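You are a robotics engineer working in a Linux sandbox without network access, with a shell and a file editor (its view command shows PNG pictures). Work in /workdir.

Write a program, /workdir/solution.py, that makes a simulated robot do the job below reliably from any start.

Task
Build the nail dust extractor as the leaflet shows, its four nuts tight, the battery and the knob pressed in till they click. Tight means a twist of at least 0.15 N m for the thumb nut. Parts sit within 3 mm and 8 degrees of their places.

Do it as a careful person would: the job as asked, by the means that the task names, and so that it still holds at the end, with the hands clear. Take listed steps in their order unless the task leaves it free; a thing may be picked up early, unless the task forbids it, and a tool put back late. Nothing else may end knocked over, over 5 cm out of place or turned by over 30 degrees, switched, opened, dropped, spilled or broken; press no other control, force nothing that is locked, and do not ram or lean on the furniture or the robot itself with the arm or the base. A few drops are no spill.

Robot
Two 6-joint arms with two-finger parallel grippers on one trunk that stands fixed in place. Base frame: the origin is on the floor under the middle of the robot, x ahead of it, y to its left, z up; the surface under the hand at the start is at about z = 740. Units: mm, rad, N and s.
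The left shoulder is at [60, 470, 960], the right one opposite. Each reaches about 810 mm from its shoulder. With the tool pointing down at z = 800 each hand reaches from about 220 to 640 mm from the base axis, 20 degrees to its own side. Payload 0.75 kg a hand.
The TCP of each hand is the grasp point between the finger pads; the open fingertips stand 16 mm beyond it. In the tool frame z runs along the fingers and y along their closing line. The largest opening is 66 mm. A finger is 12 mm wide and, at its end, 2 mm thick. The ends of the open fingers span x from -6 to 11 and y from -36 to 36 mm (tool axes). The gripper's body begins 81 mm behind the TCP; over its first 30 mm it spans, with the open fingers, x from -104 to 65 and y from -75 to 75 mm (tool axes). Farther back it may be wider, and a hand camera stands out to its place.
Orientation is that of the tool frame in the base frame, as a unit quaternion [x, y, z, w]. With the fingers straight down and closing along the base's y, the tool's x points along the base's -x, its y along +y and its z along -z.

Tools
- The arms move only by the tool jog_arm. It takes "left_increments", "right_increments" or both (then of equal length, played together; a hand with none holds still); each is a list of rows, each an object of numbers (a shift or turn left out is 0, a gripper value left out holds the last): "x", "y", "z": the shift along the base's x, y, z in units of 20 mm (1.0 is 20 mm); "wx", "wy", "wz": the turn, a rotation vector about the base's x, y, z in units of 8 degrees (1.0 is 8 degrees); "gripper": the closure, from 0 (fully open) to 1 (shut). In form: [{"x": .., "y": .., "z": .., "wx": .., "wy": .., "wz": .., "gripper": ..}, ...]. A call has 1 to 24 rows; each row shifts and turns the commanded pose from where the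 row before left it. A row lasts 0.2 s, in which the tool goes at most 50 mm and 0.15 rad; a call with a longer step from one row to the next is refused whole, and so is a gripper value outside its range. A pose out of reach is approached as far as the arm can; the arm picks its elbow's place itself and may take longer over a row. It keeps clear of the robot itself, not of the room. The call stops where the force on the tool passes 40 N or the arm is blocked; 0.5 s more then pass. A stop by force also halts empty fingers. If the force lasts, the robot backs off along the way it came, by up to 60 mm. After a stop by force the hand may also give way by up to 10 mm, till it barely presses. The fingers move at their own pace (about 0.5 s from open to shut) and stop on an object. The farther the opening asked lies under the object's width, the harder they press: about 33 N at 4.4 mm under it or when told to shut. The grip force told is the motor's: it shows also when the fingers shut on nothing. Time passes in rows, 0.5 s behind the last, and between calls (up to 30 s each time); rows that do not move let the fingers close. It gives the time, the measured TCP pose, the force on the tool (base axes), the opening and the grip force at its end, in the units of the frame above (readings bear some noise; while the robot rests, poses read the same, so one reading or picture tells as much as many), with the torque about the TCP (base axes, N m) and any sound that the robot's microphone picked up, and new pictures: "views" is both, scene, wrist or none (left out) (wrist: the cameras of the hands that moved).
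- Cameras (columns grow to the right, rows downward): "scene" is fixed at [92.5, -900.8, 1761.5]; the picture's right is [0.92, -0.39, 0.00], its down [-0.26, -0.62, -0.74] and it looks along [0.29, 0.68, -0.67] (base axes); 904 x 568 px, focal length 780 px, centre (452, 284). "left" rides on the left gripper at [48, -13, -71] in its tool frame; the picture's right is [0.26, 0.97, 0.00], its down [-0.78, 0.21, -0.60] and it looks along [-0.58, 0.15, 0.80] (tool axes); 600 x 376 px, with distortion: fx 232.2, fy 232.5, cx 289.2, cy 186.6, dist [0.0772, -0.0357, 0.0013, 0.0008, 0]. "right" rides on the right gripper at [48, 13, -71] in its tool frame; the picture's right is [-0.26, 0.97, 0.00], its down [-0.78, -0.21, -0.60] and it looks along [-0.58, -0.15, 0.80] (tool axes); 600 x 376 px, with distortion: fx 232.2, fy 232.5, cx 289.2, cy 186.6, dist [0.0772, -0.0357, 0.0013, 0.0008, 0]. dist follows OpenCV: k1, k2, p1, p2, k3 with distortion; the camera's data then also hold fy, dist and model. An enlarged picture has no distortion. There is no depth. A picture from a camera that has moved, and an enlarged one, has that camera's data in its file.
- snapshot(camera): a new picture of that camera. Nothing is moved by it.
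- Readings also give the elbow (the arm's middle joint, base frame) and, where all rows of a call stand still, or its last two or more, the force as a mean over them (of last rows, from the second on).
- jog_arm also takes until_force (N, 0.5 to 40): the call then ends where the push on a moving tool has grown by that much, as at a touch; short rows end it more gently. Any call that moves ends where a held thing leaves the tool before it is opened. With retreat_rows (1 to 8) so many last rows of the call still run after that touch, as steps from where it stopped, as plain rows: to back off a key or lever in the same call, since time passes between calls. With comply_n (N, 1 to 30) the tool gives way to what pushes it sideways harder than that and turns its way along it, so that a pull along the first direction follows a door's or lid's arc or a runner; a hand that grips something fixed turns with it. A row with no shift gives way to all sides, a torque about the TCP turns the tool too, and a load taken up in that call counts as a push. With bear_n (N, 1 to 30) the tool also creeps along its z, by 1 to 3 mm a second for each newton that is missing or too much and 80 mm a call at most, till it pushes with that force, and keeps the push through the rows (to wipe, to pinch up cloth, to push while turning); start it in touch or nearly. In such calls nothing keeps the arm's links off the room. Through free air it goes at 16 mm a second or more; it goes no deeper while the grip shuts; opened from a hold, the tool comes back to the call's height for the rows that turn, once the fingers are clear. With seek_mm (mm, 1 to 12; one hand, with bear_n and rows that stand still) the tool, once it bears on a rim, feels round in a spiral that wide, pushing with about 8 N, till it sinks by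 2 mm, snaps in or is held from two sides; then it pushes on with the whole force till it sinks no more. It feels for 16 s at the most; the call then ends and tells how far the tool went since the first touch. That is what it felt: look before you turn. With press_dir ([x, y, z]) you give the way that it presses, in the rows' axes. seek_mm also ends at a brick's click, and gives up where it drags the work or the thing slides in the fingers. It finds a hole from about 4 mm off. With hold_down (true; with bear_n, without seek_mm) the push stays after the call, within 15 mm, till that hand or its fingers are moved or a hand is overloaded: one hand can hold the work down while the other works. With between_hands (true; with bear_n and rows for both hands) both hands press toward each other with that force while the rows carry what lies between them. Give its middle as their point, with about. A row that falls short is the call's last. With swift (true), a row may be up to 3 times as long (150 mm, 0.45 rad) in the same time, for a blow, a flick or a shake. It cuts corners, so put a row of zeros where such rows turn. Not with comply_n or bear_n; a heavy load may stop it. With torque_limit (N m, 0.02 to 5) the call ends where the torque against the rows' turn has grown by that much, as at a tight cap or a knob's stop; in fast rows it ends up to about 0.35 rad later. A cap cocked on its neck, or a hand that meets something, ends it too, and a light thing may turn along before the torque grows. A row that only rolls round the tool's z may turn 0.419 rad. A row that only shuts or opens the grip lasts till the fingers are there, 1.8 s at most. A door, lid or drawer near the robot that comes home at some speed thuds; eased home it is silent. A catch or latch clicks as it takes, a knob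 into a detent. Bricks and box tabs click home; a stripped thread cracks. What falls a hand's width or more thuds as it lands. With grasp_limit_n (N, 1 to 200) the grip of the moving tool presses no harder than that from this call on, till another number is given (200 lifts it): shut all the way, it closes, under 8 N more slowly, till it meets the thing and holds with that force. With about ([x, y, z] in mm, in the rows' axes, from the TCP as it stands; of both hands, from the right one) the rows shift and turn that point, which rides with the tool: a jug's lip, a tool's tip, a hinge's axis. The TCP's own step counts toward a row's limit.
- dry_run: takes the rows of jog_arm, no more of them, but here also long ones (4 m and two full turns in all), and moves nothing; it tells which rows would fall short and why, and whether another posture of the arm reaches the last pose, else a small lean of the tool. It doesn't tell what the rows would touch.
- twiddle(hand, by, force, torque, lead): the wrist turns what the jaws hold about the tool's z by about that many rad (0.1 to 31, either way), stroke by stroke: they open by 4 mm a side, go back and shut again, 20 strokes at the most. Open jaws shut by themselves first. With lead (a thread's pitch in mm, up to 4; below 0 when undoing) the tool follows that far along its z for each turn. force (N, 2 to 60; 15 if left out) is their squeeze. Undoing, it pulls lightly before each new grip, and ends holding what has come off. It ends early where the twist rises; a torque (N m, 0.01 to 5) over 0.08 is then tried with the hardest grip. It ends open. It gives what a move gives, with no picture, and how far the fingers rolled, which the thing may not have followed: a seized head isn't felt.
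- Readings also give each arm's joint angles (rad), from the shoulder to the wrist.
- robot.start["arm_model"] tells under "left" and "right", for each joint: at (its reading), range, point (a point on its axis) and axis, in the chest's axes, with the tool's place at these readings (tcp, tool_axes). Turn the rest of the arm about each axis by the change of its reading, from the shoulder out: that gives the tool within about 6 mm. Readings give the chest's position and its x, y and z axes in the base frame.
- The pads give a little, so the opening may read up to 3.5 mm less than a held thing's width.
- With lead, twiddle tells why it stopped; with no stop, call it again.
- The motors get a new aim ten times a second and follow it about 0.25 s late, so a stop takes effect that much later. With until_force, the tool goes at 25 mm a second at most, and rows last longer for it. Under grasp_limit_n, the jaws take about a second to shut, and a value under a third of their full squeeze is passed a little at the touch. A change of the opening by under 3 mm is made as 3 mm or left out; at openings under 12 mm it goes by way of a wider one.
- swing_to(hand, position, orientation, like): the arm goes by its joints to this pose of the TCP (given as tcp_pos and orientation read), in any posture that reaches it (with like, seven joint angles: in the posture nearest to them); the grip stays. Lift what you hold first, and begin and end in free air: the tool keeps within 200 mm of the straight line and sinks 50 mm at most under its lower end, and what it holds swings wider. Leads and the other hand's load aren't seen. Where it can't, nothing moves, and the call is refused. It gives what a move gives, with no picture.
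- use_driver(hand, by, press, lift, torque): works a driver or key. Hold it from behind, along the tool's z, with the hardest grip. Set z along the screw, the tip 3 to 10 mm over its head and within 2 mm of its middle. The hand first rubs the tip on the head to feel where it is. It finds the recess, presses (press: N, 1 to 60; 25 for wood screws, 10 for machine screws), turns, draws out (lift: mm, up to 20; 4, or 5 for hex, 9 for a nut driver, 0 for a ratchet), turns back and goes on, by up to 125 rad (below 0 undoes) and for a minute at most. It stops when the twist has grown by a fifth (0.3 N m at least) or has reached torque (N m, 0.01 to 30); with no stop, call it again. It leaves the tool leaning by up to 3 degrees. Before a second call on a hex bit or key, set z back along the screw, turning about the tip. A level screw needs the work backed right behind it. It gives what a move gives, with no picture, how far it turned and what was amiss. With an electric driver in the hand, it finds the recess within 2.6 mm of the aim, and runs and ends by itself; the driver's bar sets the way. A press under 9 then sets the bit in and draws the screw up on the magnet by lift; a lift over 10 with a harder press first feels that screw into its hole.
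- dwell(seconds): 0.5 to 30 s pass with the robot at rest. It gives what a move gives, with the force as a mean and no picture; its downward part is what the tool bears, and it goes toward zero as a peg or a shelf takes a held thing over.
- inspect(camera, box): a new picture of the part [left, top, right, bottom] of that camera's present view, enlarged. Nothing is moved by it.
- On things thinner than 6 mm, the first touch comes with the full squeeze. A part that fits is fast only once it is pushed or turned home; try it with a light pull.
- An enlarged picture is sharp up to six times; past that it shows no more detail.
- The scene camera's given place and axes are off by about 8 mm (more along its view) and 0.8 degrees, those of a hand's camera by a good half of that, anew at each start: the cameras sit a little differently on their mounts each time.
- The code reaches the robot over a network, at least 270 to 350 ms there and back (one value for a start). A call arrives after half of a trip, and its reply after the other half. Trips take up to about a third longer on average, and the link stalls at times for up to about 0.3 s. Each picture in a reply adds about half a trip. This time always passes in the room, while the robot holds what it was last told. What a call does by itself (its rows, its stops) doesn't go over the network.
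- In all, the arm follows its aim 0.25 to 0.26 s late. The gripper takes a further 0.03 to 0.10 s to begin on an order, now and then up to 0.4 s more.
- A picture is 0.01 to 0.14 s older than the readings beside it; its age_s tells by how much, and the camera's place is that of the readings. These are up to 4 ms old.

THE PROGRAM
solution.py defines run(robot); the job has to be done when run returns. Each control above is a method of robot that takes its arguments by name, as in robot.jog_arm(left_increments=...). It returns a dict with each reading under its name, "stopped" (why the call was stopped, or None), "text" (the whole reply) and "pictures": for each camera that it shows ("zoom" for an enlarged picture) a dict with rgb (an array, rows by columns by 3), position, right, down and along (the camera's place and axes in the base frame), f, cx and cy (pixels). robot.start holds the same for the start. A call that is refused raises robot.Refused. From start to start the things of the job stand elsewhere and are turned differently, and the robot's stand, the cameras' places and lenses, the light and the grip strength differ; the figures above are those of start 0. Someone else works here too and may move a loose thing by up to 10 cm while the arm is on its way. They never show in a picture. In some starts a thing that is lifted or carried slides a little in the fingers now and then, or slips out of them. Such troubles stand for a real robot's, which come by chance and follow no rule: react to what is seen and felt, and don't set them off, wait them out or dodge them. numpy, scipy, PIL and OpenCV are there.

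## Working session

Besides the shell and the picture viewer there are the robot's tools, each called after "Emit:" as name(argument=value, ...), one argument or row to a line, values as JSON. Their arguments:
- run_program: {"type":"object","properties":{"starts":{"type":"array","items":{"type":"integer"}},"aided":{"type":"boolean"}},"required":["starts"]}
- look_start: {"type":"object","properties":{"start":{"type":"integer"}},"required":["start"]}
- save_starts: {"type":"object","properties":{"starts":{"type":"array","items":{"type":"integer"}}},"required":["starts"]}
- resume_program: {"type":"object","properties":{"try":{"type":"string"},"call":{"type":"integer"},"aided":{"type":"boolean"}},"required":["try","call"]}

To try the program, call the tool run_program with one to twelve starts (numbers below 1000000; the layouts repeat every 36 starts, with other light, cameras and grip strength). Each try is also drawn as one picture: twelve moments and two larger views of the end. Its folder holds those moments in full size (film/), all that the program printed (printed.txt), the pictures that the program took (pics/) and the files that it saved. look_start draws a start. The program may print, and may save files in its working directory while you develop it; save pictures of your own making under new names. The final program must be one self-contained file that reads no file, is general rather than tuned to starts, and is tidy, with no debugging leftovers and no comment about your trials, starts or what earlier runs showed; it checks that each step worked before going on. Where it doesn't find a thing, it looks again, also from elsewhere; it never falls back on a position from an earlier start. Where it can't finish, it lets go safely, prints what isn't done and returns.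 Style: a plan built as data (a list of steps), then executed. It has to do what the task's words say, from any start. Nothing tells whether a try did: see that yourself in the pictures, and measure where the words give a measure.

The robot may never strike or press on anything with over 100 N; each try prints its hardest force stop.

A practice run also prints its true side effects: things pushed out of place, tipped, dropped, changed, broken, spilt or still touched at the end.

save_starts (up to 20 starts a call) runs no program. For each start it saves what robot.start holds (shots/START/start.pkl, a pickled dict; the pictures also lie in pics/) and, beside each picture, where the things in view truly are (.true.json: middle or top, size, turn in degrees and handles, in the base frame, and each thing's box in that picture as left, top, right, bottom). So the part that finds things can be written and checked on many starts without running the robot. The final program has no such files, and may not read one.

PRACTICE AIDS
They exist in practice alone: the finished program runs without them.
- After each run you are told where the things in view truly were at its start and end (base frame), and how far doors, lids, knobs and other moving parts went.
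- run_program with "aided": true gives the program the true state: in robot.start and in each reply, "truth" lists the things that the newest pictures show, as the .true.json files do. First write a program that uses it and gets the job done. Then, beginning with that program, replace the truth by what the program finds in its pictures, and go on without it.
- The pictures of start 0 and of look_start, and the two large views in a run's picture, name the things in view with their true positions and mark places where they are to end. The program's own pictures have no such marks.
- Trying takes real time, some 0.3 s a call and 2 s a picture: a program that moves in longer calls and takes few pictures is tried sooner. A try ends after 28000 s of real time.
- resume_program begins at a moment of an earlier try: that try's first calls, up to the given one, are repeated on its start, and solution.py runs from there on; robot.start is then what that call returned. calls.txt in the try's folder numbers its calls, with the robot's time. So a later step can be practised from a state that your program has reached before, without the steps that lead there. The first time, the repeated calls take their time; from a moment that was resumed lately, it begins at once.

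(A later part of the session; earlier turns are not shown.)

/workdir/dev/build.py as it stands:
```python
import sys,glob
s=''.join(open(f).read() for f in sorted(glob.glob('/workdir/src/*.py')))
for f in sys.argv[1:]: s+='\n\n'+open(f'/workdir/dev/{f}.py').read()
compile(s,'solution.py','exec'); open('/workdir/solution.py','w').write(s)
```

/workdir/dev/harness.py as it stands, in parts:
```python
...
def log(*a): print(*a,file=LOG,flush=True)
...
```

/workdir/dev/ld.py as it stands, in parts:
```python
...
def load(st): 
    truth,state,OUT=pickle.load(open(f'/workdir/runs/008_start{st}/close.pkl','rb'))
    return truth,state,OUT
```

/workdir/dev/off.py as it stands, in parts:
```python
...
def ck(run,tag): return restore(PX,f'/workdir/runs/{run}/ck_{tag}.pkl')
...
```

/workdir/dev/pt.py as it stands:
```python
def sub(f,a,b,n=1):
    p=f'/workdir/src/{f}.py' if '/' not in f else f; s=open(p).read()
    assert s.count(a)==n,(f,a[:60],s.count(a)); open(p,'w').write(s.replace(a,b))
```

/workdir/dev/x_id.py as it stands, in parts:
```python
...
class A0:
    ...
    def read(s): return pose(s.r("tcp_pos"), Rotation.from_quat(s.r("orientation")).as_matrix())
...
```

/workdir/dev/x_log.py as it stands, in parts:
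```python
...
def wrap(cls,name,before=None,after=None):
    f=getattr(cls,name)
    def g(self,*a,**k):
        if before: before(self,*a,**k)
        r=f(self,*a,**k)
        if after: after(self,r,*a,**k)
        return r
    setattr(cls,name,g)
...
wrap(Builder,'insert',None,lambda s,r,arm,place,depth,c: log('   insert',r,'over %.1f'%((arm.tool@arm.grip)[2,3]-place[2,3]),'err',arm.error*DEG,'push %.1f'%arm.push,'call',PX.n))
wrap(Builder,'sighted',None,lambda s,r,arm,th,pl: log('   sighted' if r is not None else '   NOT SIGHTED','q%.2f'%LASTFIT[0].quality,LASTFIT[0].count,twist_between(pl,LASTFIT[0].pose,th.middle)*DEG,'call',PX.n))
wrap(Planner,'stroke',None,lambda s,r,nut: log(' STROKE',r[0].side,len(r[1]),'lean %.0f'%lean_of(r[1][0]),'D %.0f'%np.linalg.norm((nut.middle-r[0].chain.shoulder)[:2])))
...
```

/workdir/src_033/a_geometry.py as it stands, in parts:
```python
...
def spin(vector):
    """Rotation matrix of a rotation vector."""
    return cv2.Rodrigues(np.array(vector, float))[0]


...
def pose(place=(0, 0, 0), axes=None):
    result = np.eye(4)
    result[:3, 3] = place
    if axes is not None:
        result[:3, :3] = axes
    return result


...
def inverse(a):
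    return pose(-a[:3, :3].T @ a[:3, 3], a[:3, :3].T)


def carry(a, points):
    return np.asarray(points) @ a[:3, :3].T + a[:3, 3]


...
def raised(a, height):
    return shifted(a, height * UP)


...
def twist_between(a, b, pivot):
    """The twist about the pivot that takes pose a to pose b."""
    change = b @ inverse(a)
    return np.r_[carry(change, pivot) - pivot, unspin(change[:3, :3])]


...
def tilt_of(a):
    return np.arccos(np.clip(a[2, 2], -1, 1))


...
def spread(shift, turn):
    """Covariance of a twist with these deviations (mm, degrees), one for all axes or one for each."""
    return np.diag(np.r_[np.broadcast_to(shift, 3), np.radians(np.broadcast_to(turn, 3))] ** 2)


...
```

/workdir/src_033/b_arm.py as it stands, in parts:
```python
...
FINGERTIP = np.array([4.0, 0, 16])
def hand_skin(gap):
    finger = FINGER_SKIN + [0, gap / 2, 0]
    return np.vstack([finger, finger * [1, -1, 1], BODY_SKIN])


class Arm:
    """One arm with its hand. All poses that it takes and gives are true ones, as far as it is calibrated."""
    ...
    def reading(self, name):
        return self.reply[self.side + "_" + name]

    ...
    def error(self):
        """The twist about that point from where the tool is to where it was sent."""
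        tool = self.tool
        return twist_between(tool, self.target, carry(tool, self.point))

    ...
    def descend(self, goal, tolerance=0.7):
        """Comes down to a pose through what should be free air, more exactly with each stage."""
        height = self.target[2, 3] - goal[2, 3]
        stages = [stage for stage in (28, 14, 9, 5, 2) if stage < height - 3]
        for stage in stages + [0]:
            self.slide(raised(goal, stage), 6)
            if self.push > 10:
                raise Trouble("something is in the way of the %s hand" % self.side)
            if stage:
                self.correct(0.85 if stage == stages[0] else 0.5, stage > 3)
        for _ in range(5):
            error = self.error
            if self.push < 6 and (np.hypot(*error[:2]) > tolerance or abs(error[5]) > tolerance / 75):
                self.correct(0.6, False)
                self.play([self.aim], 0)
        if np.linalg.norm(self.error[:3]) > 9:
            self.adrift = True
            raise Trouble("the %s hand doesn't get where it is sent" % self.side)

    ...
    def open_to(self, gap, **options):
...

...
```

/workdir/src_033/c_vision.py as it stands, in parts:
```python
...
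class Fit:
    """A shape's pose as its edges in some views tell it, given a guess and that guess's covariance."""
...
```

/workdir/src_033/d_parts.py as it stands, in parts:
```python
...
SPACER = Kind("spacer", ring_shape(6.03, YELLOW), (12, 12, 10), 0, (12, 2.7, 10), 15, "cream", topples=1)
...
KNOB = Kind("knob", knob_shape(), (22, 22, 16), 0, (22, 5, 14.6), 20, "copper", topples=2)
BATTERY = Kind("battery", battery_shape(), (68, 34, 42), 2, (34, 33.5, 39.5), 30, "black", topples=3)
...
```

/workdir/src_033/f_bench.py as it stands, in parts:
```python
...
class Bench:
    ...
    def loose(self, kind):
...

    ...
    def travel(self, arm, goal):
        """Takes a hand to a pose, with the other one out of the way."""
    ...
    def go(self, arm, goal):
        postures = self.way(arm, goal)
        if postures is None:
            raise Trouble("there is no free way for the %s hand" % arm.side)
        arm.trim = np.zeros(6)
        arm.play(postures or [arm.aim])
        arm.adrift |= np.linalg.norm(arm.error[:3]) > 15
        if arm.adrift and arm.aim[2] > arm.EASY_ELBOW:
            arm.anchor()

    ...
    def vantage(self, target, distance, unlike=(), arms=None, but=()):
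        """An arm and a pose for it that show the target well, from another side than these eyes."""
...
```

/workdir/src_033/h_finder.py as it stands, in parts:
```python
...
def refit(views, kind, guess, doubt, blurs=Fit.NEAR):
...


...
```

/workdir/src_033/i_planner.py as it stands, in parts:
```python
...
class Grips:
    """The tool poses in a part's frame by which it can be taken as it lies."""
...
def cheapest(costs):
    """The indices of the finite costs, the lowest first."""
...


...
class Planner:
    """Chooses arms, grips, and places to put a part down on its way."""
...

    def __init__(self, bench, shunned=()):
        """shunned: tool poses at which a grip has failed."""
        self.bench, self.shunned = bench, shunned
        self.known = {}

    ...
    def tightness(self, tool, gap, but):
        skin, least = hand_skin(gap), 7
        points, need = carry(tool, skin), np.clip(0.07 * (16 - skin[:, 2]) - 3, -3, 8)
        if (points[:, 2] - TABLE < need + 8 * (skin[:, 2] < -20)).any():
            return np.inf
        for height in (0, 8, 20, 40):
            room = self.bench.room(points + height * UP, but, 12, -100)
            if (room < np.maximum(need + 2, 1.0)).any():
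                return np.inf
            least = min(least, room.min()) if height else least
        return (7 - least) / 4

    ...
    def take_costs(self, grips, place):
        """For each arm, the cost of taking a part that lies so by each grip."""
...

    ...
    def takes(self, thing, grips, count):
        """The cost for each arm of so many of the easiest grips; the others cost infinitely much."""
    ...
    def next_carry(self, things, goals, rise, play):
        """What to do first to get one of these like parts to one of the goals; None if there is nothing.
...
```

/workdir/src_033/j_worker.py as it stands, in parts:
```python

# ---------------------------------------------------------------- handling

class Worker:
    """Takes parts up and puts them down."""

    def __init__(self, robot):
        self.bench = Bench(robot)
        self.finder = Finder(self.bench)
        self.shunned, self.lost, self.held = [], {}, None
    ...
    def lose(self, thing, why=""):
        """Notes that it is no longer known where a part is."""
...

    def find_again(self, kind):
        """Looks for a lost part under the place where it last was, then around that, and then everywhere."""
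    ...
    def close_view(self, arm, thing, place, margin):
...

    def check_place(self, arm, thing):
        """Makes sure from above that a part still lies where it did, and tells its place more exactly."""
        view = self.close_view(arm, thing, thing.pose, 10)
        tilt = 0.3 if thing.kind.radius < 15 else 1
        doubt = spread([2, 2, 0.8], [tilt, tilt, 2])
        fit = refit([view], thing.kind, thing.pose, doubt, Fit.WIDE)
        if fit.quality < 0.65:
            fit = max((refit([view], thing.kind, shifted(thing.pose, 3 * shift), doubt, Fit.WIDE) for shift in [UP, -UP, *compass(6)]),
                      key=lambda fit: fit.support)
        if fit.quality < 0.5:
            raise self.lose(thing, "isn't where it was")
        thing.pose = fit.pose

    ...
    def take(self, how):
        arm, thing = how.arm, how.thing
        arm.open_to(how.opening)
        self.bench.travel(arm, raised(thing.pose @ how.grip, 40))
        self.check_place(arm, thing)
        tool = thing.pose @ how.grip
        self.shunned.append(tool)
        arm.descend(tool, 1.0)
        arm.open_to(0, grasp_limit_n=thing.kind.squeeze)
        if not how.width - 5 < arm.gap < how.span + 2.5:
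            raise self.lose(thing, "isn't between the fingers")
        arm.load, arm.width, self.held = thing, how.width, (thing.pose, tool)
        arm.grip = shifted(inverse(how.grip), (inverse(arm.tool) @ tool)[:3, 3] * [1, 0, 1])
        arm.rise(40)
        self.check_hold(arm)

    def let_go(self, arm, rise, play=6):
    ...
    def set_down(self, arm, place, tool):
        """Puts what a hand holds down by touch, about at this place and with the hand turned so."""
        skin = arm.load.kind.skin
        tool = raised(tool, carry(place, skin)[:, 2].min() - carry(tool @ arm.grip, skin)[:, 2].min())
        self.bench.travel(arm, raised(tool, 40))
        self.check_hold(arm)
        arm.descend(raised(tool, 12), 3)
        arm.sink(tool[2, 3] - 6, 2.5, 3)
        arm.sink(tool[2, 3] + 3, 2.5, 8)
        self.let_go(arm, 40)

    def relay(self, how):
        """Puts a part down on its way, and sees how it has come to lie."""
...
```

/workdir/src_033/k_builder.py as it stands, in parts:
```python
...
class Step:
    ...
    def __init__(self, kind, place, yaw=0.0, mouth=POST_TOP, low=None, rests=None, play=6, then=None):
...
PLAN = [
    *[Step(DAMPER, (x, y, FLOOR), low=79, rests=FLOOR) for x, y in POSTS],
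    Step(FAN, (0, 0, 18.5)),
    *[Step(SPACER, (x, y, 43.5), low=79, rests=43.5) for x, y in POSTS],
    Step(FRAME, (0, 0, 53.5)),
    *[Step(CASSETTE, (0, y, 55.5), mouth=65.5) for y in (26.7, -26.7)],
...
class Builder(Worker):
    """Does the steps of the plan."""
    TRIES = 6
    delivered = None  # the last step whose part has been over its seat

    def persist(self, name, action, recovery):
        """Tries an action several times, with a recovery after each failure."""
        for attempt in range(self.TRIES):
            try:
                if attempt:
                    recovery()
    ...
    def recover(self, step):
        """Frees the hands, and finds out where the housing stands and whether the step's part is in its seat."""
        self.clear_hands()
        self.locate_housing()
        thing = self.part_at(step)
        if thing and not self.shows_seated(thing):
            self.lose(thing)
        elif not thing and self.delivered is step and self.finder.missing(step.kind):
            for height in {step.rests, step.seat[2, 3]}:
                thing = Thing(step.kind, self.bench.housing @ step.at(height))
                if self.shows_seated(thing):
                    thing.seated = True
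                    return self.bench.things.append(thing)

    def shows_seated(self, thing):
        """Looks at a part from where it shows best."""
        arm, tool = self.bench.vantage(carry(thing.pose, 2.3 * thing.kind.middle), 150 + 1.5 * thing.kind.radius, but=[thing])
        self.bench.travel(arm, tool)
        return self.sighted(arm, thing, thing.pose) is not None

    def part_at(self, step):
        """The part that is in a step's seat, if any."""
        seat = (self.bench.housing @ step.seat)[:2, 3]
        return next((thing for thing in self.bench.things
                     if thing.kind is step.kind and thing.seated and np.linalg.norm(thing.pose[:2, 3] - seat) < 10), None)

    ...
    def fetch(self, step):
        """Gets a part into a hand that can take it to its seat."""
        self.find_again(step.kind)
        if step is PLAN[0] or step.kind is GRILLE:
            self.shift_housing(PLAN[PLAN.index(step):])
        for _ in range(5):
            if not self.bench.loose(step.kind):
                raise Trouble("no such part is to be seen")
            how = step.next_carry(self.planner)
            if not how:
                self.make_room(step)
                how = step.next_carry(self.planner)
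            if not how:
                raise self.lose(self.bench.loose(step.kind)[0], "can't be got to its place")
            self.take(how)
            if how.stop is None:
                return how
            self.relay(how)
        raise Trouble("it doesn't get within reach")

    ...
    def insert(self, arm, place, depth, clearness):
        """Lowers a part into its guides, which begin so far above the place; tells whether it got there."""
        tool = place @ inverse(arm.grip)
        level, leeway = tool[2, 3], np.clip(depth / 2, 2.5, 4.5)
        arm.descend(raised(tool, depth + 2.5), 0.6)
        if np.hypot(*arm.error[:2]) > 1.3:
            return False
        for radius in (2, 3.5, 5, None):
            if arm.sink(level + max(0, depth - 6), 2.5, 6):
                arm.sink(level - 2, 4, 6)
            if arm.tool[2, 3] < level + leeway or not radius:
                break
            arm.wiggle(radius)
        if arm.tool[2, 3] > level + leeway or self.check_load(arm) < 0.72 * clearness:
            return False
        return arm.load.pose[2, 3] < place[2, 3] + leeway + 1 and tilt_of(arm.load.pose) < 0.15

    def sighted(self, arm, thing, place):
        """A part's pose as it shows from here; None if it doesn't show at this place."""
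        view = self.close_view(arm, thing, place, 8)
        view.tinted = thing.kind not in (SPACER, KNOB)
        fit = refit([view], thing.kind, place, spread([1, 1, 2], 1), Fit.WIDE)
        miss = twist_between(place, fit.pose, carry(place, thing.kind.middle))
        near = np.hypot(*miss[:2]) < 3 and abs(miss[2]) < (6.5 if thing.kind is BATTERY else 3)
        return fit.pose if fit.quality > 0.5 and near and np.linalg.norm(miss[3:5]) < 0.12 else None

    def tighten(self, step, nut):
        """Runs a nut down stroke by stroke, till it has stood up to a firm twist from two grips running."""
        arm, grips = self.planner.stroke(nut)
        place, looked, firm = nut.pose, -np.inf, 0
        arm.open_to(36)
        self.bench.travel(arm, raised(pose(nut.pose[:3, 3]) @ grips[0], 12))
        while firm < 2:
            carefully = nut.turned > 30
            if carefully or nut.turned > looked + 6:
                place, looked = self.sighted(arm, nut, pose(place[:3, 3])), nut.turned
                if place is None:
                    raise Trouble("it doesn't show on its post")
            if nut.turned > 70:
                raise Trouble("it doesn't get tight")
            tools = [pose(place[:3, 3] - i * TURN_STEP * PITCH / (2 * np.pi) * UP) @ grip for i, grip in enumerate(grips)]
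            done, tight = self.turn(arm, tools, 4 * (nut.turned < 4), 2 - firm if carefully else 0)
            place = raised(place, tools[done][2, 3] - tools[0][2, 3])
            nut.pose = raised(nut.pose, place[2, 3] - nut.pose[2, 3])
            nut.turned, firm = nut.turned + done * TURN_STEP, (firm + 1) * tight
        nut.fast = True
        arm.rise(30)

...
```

```bash
cd /workdir && sed -n '/def option(shift)/,$p' src/i_planner.py; cat dev/pt.py; cat dev/ld.py | head -20; cat > dev/t1.py <<'EOF'
exec(open('/workdir/dev/off.py').read())
w=ck('033_start12','18'); b=w.bench
th=b.loose(BATTERY)[0]
step=PLAN[18]
H=b.housing
for tilt,z in ((19,33),(-19,33),(10,36),(3,40),(0,46.1)):
    th.pose=H@pose([59.5+(2 if tilt>0 else -2),-108,z],spin([0,-np.radians(tilt),0]))
    P=Planner(b)
    g=Grips(BATTERY,th.pose)
    print(tilt,th.pose[:3,3],len(g.poses),'strain',np.isfinite(P.take_costs(g,th.pose)).sum(1),'takes',np.isfinite(P.takes(th,g,50)).sum(1))
    costs=P.take_costs(g,th.pose)
    for a,i in list(cheapest(costs))[:6]:
        tool=th.pose@g.poses[i]
        out=[]
        for gap in (41,39,38):
            skin=hand_skin(gap); pts=carry(tool,skin); need=np.clip(0.07*(16-skin[:,2])-3,-3,8)
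            room=b.room(pts,[th],12,-100); j=np.argmin(room-np.maximum(need+2,1)); out.append((gap,room[j].round(1),skin[j].round(0)))
        print('   ',a,costs[a,i].round(1),'tip',carry(inverse(H)@tool,FINGERTIP),out)
    how=step.next_carry(P); print(how and (how.arm.side,how.cost,how.stop))
EOF
python dev/t1.py
```

```text
    def option(shift):
        housing = shifted(bench.housing, shift)
        in_the_way = [thing for thing in near if gap(thing, shift) < min(35, gap(thing, 0 * UP) - 8)]
        efforts = [step.effort(bench, housing) for step in steps]
        efforts += [hindrance(bench, thing, shift, kinds[kinds.index(thing.kind):]) for thing in near
                    if thing.middle[0] > bench.middle[0] and thing.kind in kinds]
        cost = shift.any() + np.linalg.norm(shift) / 60 + sum(0.5 + (thing.kind.radius / 35) ** 3 for thing in in_the_way)
        return cost + np.maximum(np.subtract(efforts, 2), 0).sum(), shift, in_the_way

    def has_room(shift):
        foot = carry(bench.housing, grid(HOUSING_MIDDLE + 3 * UP, 108, 108, 6)) + shift
        return foot[:, 0].mean() > bench.middle[0] - 102 and bench.room(foot, ["housing", *bench.things], 8, 0).min() > 5

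    kinds = [step.kind for step in steps]
    near = [thing for thing in bench.things if not thing.seated and gap(thing, 0 * UP) < 140]
    options, best = [option(0 * UP)], (np.inf,)
    if options[0][0] < 1.4 and not dead_ends(bench, steps, *options[0][1:]):
        return options[0][1:]
    for length in range(25, 101, 15):
        options += sorted(map(option, filter(has_room, length * compass(30)[13:18])), key=lambda option: option[0])[:1]
    for _, shift, in_the_way in sorted(options, key=lambda option: option[0]):
        best = min(best, (dead_ends(bench, steps, shift, in_the_way), shift, in_the_way), key=lambda option: option[0])
        if not best[0]:
            break
    return best[1:]
def sub(f,a,b,n=1):
    p=f'/workdir/src/{f}.py' if '/' not in f else f; s=open(p).read()
    assert s.count(a)==n,(f,a[:60],s.count(a)); open(p,'w').write(s.replace(a,b))
import pickle,cv2,numpy as np,sys,glob
for f in sorted(glob.glob('/workdir/src/*.py')): exec(compile(open(f).read(),f,'exec'))
sys.path.insert(0,'/workdir/dev')
from plot import grid as tile, plot
np.set_printoptions(suppress=True,precision=2,linewidth=200)
def toview(d):
    p=dict(rgb=d['rgb'],f=d['f'][0],fy=d['f'][1],cx=d['c'][0]+.5,cy=d['c'][1]+.5)
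    if d['lens'] is not None: p['dist']=d['lens']
    v=View(p,d['pose']); v.tool=d.get('tool')
    if v.tool is not None: v.covers=[(solid, v.tool @ pose([0, side * d['gap'] / 2, 0]), 1.0) for side in (1, -1) for solid in FINGERS[side]]
    return v
def rect(v,P,hx,hy,s=4,step=10,gamma=1):
    x,y=np.meshgrid(np.arange(-hx,hx,1/s),np.arange(hy,-hy,-1/s))
    u=v.project(carry(P,np.stack([x,y,0*x],-1))).astype(np.float32)
    im=cv2.remap(v.rgb,u[...,0],u[...,1],cv2.INTER_CUBIC)[...,::-1].copy()
    im=(255*(im/255.)**gamma).astype(np.uint8)
    for a in range(-int(hx//step)*step,int(hx)+1,step):
        for b in range(-int(hy//step)*step,int(hy)+1,step):
            cv2.circle(im,(int((a+hx)*s),int((hy-b)*s)),1 if a or b else 3,(0,0,255),-1)
    return im
19 [538.9 -45.  772.4] 38 strain [ 3 14] takes [0 0]
    1 0.6 tip [  50.7 -108.    65.2] [(41, np.float64(-1.2), array([ 4., 27.,  4.])), (39, np.float64(-0.6), array([14., 28., -2.])), (38, np.float64(-0.6), array([14., 27., -2.]))]
    1 0.7 tip [  50.7 -108.    65.6] [(41, np.float64(-1.4), array([14., 29., -2.])), (39, np.float64(-1.6), array([14., 28., -2.])), (38, np.float64(-1.1), array([14., 27., -2.]))]
    1 0.7 tip [  50.6 -108.    64.7] [(41, np.float64(-1.2), array([  4., -27.,   4.])), (39, np.float64(-0.2), array([  4., -26.,   4.])), (38, np.float64(0.3), array([  4., -26.,   4.]))]
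    1 0.7 tip [  50.6 -108.    64.7] [(41, np.float64(-1.2), array([ 4., 27.,  4.])), (39, np.float64(-0.2), array([ 4., 26.,  4.])), (38, np.float64(0.3), array([14., 27., -2.]))]
    1 0.7 tip [  50.7 -108.    65.2] [(41, np.float64(-1.2), array([  4., -27.,   4.])), (39, np.float64(-0.2), array([  4., -26.,   4.])), (38, np.float64(0.3), array([ -0., -27.,   0.]))]
    1 0.9 tip [  50.7 -108.    65.6] [(41, np.float64(-1.2), array([  4., -27.,   4.])), (39, np.float64(-0.2), array([ -0., -28.,   0.])), (38, np.float64(-0.2), array([ -0., -27.,   0.]))]
None
-19 [534.9 -44.8 772.4] 38 strain [0 3] takes [0 0]
    1 0.8 tip [  71.  -108.    67.5] [(41, np.float64(-1.2), array([10., 27.,  4.])), (39, np.float64(-0.2), array([10., 26.,  4.])), (38, np.float64(0.3), array([10., 26.,  4.]))]
    1 0.8 tip [  71.3 -108.    67.7] [(41, np.float64(-1.2), array([10., 27.,  4.])), (39, np.float64(-0.2), array([10., 26.,  4.])), (38, np.float64(-0.1), array([14., 27., -2.]))]
    1 1.3 tip [  70.6 -108.    67.3] [(41, np.float64(-0.3), array([  5., -26.,   6.])), (39, np.float64(0.7), array([  4., -26.,   4.])), (38, np.float64(0.7), array([  4., -26.,   4.]))]
None
10 [538.9 -45.  775.4] 38 strain [ 2 14] takes [0 0]
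    1 0.7 tip [  55.9 -108.    70.3] [(41, np.float64(-0.3), array([ 9., 26.,  6.])), (39, np.float64(0.7), array([ 9., 25.,  6.])), (38, np.float64(0.9), array([13., 25.,  3.]))]
    1 0.7 tip [  55.9 -108.    70.8] [(41, np.float64(-0.3), array([ 9., 26.,  6.])), (39, np.float64(0.1), array([13., 26.,  3.])), (38, np.float64(0.5), array([13., 25.,  3.]))]
    1 0.8 tip [  55.9 -108.    69.9] [(41, np.float64(0.4), array([ -4., -26.,   8.])), (39, np.float64(1.2), array([ -6., -25.,   4.])), (38, np.float64(1.7), array([ -6., -24.,   4.]))]
    1 0.8 tip [  55.9 -108.    70.3] [(41, np.float64(0.2), array([ -6., -26.,   4.])), (39, np.float64(1.2), array([ -6., -25.,   4.])), (38, np.float64(1.7), array([ -6., -24.,   4.]))]
    1 0.9 tip [  55.9 -108.    69.9] [(41, np.float64(-0.3), array([ 9., 26.,  6.])), (39, np.float64(0.7), array([ 9., 25.,  6.])), (38, np.float64(1.2), array([ 9., 25.,  6.]))]
    1 0.9 tip [  55.9 -108.    70.8] [(41, np.float64(0.2), array([ -6., -26.,   4.])), (39, np.float64(1.2), array([ -6., -25.,   4.])), (38, np.float64(1.7), array([ -6., -24.,   4.]))]
None
3 [538.9 -45.  779.4] 38 strain [ 0 12] takes [0 8]
    1 0.7 tip [  60.2 -108.    75.2] [(41, np.float64(12.0), array([ -75.,  -24., -146.])), (39, np.float64(12.0), array([ -75.,  -24., -146.])), (38, np.float64(12.0), array([ -75.,  -24., -146.]))]
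    1 0.7 tip [  60.3 -108.    75.6] [(41, np.float64(12.0), array([ -75.,  -24., -146.])), (39, np.float64(12.0), array([ -75.,  -24., -146.])), (38, np.float64(12.0), array([ -75.,  -24., -146.]))]
    1 0.8 tip [  60.2 -108.    75.2] [(41, np.float64(2.0), array([ -4., -26.,   8.])), (39, np.float64(2.0), array([ -4., -25.,   8.])), (38, np.float64(2.0), array([ -4., -24.,   8.]))]
    1 0.9 tip [  60.5 -108.    76. ] [(41, np.float64(12.0), array([ -75.,  -24., -146.])), (39, np.float64(12.0), array([ -75.,  -24., -146.])), (38, np.float64(12.0), array([ -75.,  -24., -146.]))]
    1 0.9 tip [  60.3 -108.    75.6] [(41, np.float64(1.4), array([ -4., -26.,   8.])), (39, np.float64(1.4), array([ -4., -25.,   8.])), (38, np.float64(1.9), array([ -4., -24.,   8.]))]
    1 1.0 tip [  60.5 -108.    76. ] [(41, np.float64(0.8), array([ -4., -26.,   8.])), (39, np.float64(1.4), array([ -4., -25.,   8.])), (38, np.float64(1.9), array([ -4., -24.,   8.]))]
('right', np.float64(3.1295723399594144), None)
0 [534.9 -44.8 785.5] 38 strain [ 1 12] takes [ 0 12]
    1 0.7 tip [  58.2 -108.    81.7] [(41, np.float64(12.0), array([ -75.,  -24., -146.])), (39, np.float64(12.0), array([ -75.,  -24., -146.])), (38, np.float64(12.0), array([ -75.,  -24., -146.]))]
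    1 0.8 tip [  58.4 -108.    82.1] [(41, np.float64(12.0), array([ -75.,  -24., -146.])), (39, np.float64(12.0), array([ -75.,  -24., -146.])), (38, np.float64(12.0), array([ -75.,  -24., -146.]))]
    1 0.8 tip [  58.2 -108.    81.7] [(41, np.float64(12.0), array([ -75.,  -24., -146.])), (39, np.float64(12.0), array([ -75.,  -24., -146.])), (38, np.float64(12.0), array([ -75.,  -24., -146.]))]
    1 0.9 tip [  58.  -108.    81.3] [(41, np.float64(12.0), array([ -75.,  -24., -146.])), (39, np.float64(12.0), array([ -75.,  -24., -146.])), (38, np.float64(12.0), array([ -75.,  -24., -146.]))]
    1 0.9 tip [  58.4 -108.    82.1] [(41, np.float64(12.0), array([ -75.,  -24., -146.])), (39, np.float64(12.0), array([ -75.,  -24., -146.])), (38, np.float64(12.0), array([ -75.,  -24., -146.]))]
    1 0.9 tip [  58.6 -108.    82.5] [(41, np.float64(12.0), array([ -75.,  -24., -146.])), (39, np.float64(12.0), array([ -75.,  -24., -146.])), (38, np.float64(12.0), array([ -75.,  -24., -146.]))]
('right', np.float64(2.23294817133406), None)
```

```bash
cd /workdir && cat > /tmp/p.py <<'EOF'
exec(open('/workdir/dev/pt.py').read())
sub('f_bench','np.linalg.norm(arm.error[:3]) > 15','np.linalg.norm(arm.error[:3]) > 5')
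sub('b_arm','for stage in (28, 14, 9, 5, 2) if','for stage in (80, 60, 42, 28, 14, 9, 5, 2) if')
sub('i_planner','''    def __init__(self, bench, shunned=()):
        """shunned: tool poses at which a grip has failed."""
        self.bench, self.shunned = bench, shunned
''','''    def __init__(self, bench, shunned=(), graze=0.0):
        """shunned: tool poses at which a grip has failed. graze: how much nearer than usual the hand may come to things."""
        self.bench, self.shunned, self.graze = bench, shunned, graze
''')
sub('i_planner','''            if (room < np.maximum(need + 2, 1.0)).any():''','''            if (room + self.graze < np.maximum(need + 2, 1.0)).any():''')
sub('j_worker','''# ---------------------------------------------------------------- handling

''','''# ---------------------------------------------------------------- handling

def hover(kind, place, tool):
    """How far a hand has to be raised from its grip on a part for the fingertips to be well over it."""
    return max(40, carry(place, kind.corners)[:, 2].max() - carry(tool, FINGERTIP)[2] + 30)


''')
sub('j_worker','''        arm.open_to(how.opening)
        self.bench.travel(arm, raised(thing.pose @ how.grip, 40))
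        self.check_place(arm, thing)
        tool = thing.pose @ how.grip
        self.shunned.append(tool)
''','''        tool = thing.pose @ how.grip
        self.shunned.append(tool)
        arm.open_to(how.opening)
        self.bench.travel(arm, raised(tool, hover(thing.kind, thing.pose, tool)))
        self.check_place(arm, thing)
        tool = thing.pose @ how.grip
''')
sub('j_worker','''        self.let_go(arm, 40)

    def relay''','''        self.let_go(arm, hover(arm.load.kind, tool @ arm.grip, tool))

    def relay''')
sub('j_worker','''    def check_place(self, arm, thing):''','''    def sighted(self, arm, thing, place):
        """A part's pose as it shows from here; None if it doesn't show at this place."""
        view = self.close_view(arm, thing, place, 8)
        view.tinted = thing.kind not in (SPACER, KNOB)
        fit = refit([view], thing.kind, place, spread([1, 1, 2], 1), Fit.WIDE)
        miss = twist_between(place, fit.pose, carry(place, thing.kind.middle))
        near = np.hypot(*miss[:2]) < 3 and abs(miss[2]) < (6.5 if thing.kind is BATTERY else 3)
        return fit.pose if fit.quality > 0.5 and near and np.linalg.norm(miss[3:5]) < 0.12 else None

    def is_there(self, thing):
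        """Looks at a part from where it shows best."""
        arm, tool = self.bench.vantage(carry(thing.pose, 2.3 * thing.kind.middle), 150 + 1.5 * thing.kind.radius, but=[thing])
        self.bench.travel(arm, tool)
        return self.sighted(arm, thing, thing.pose) is not None

    def review(self, spot):
        """Looks whether the loose parts around a spot still lie where they did, and finds those that don't."""
        for thing in list(self.bench.things):
            if not thing.seated and np.linalg.norm(thing.middle - spot) < thing.kind.radius + 130:
                with contextlib.suppress(Trouble):
                    if not self.is_there(thing):
                        self.lose(thing)
                        self.find_again(thing.kind)

    def check_place(self, arm, thing):''')
s=open('/workdir/src/k_builder.py').read()
a=s.index('    def sighted(self'); b=s.index('    def tighten(self'); s=s[:a]+s[b:]
a=s.index('    def shows_seated(self'); b=s.index('    def part_at(self'); s=s[:a]+s[b:]
s=s.replace('self.shows_seated(','self.is_there(')
open('/workdir/src/k_builder.py','w').write(s)
sub('k_builder','TRIES = 6','TRIES = 9')
sub('k_builder','''                    return self.bench.things.append(thing)
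''','''                    return self.bench.things.append(thing)
        if len(self.shunned) > 2:
            self.review(self.shunned[-1][:3, 3])
''')
sub('k_builder','''                how = step.next_carry(self.planner)
            if not how:
                raise''','''                how = step.next_carry(self.planner) or step.next_carry(Planner(self.bench, self.shunned, graze=2.5))
            if not how:
                raise''')
sub('k_builder','''        return arm.load.pose[2, 3] < place[2, 3] + leeway + 1 and tilt_of(arm.load.pose) < 0.15
''','''        tilt = tilt_of(arm.load.pose)
        return tilt < 0.15 and arm.load.pose[2, 3] + tilt * arm.load.kind.radius < place[2, 3] + leeway + 1.5
''')
EOF
python /tmp/p.py && sed -i "s/wrap(Builder,'sighted'/wrap(Worker,'sighted'/" dev/x_log.py && cat >> dev/x_log.py <<'EOF'
wrap(Worker,'review',lambda s,spot: log(' REVIEW',spot,'call',PX.n))
wrap(Arm,'anchor',lambda s: log('   anchor',PX.n,s.side,s.error[:3]),lambda s,r: log('   anchored',s.adrift,s.error[:3]))
_open=Arm.open_to
def _open_to(s,gap,**k):
    _open(s,gap,**k)
    if gap==0: log('  fit-shut',PX.n,s.gap,s.reading('grasp_force'))
Arm.open_to=_open_to
EOF
sed -i 's/how=step.next_carry(P);/how=step.next_carry(Planner(b,(),2.5));/' dev/t1.py; python dev/t1.py | grep -v '^    '
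```

```text
19 [538.9 -45.  772.4] 38 strain [ 3 14] takes [0 0]
('right', np.float64(4.964688683275989), None)
-19 [534.9 -44.8 772.4] 38 strain [0 3] takes [0 0]
('right', np.float64(5.045628644807013), None)
10 [538.9 -45.  775.4] 38 strain [ 2 14] takes [0 0]
('right', np.float64(3.5189624024009163), None)
3 [538.9 -45.  779.4] 38 strain [ 0 12] takes [0 8]
('right', np.float64(3.1295723399594144), None)
0 [534.9 -44.8 785.5] 38 strain [ 1 12] takes [ 0 12]
('right', np.float64(2.23294817133406), None)
```

```bash
cd /workdir && python dev/build.py harness x_log x_full && python -c "import solution" && cp -r src src_034
```

```text
(no output)
```

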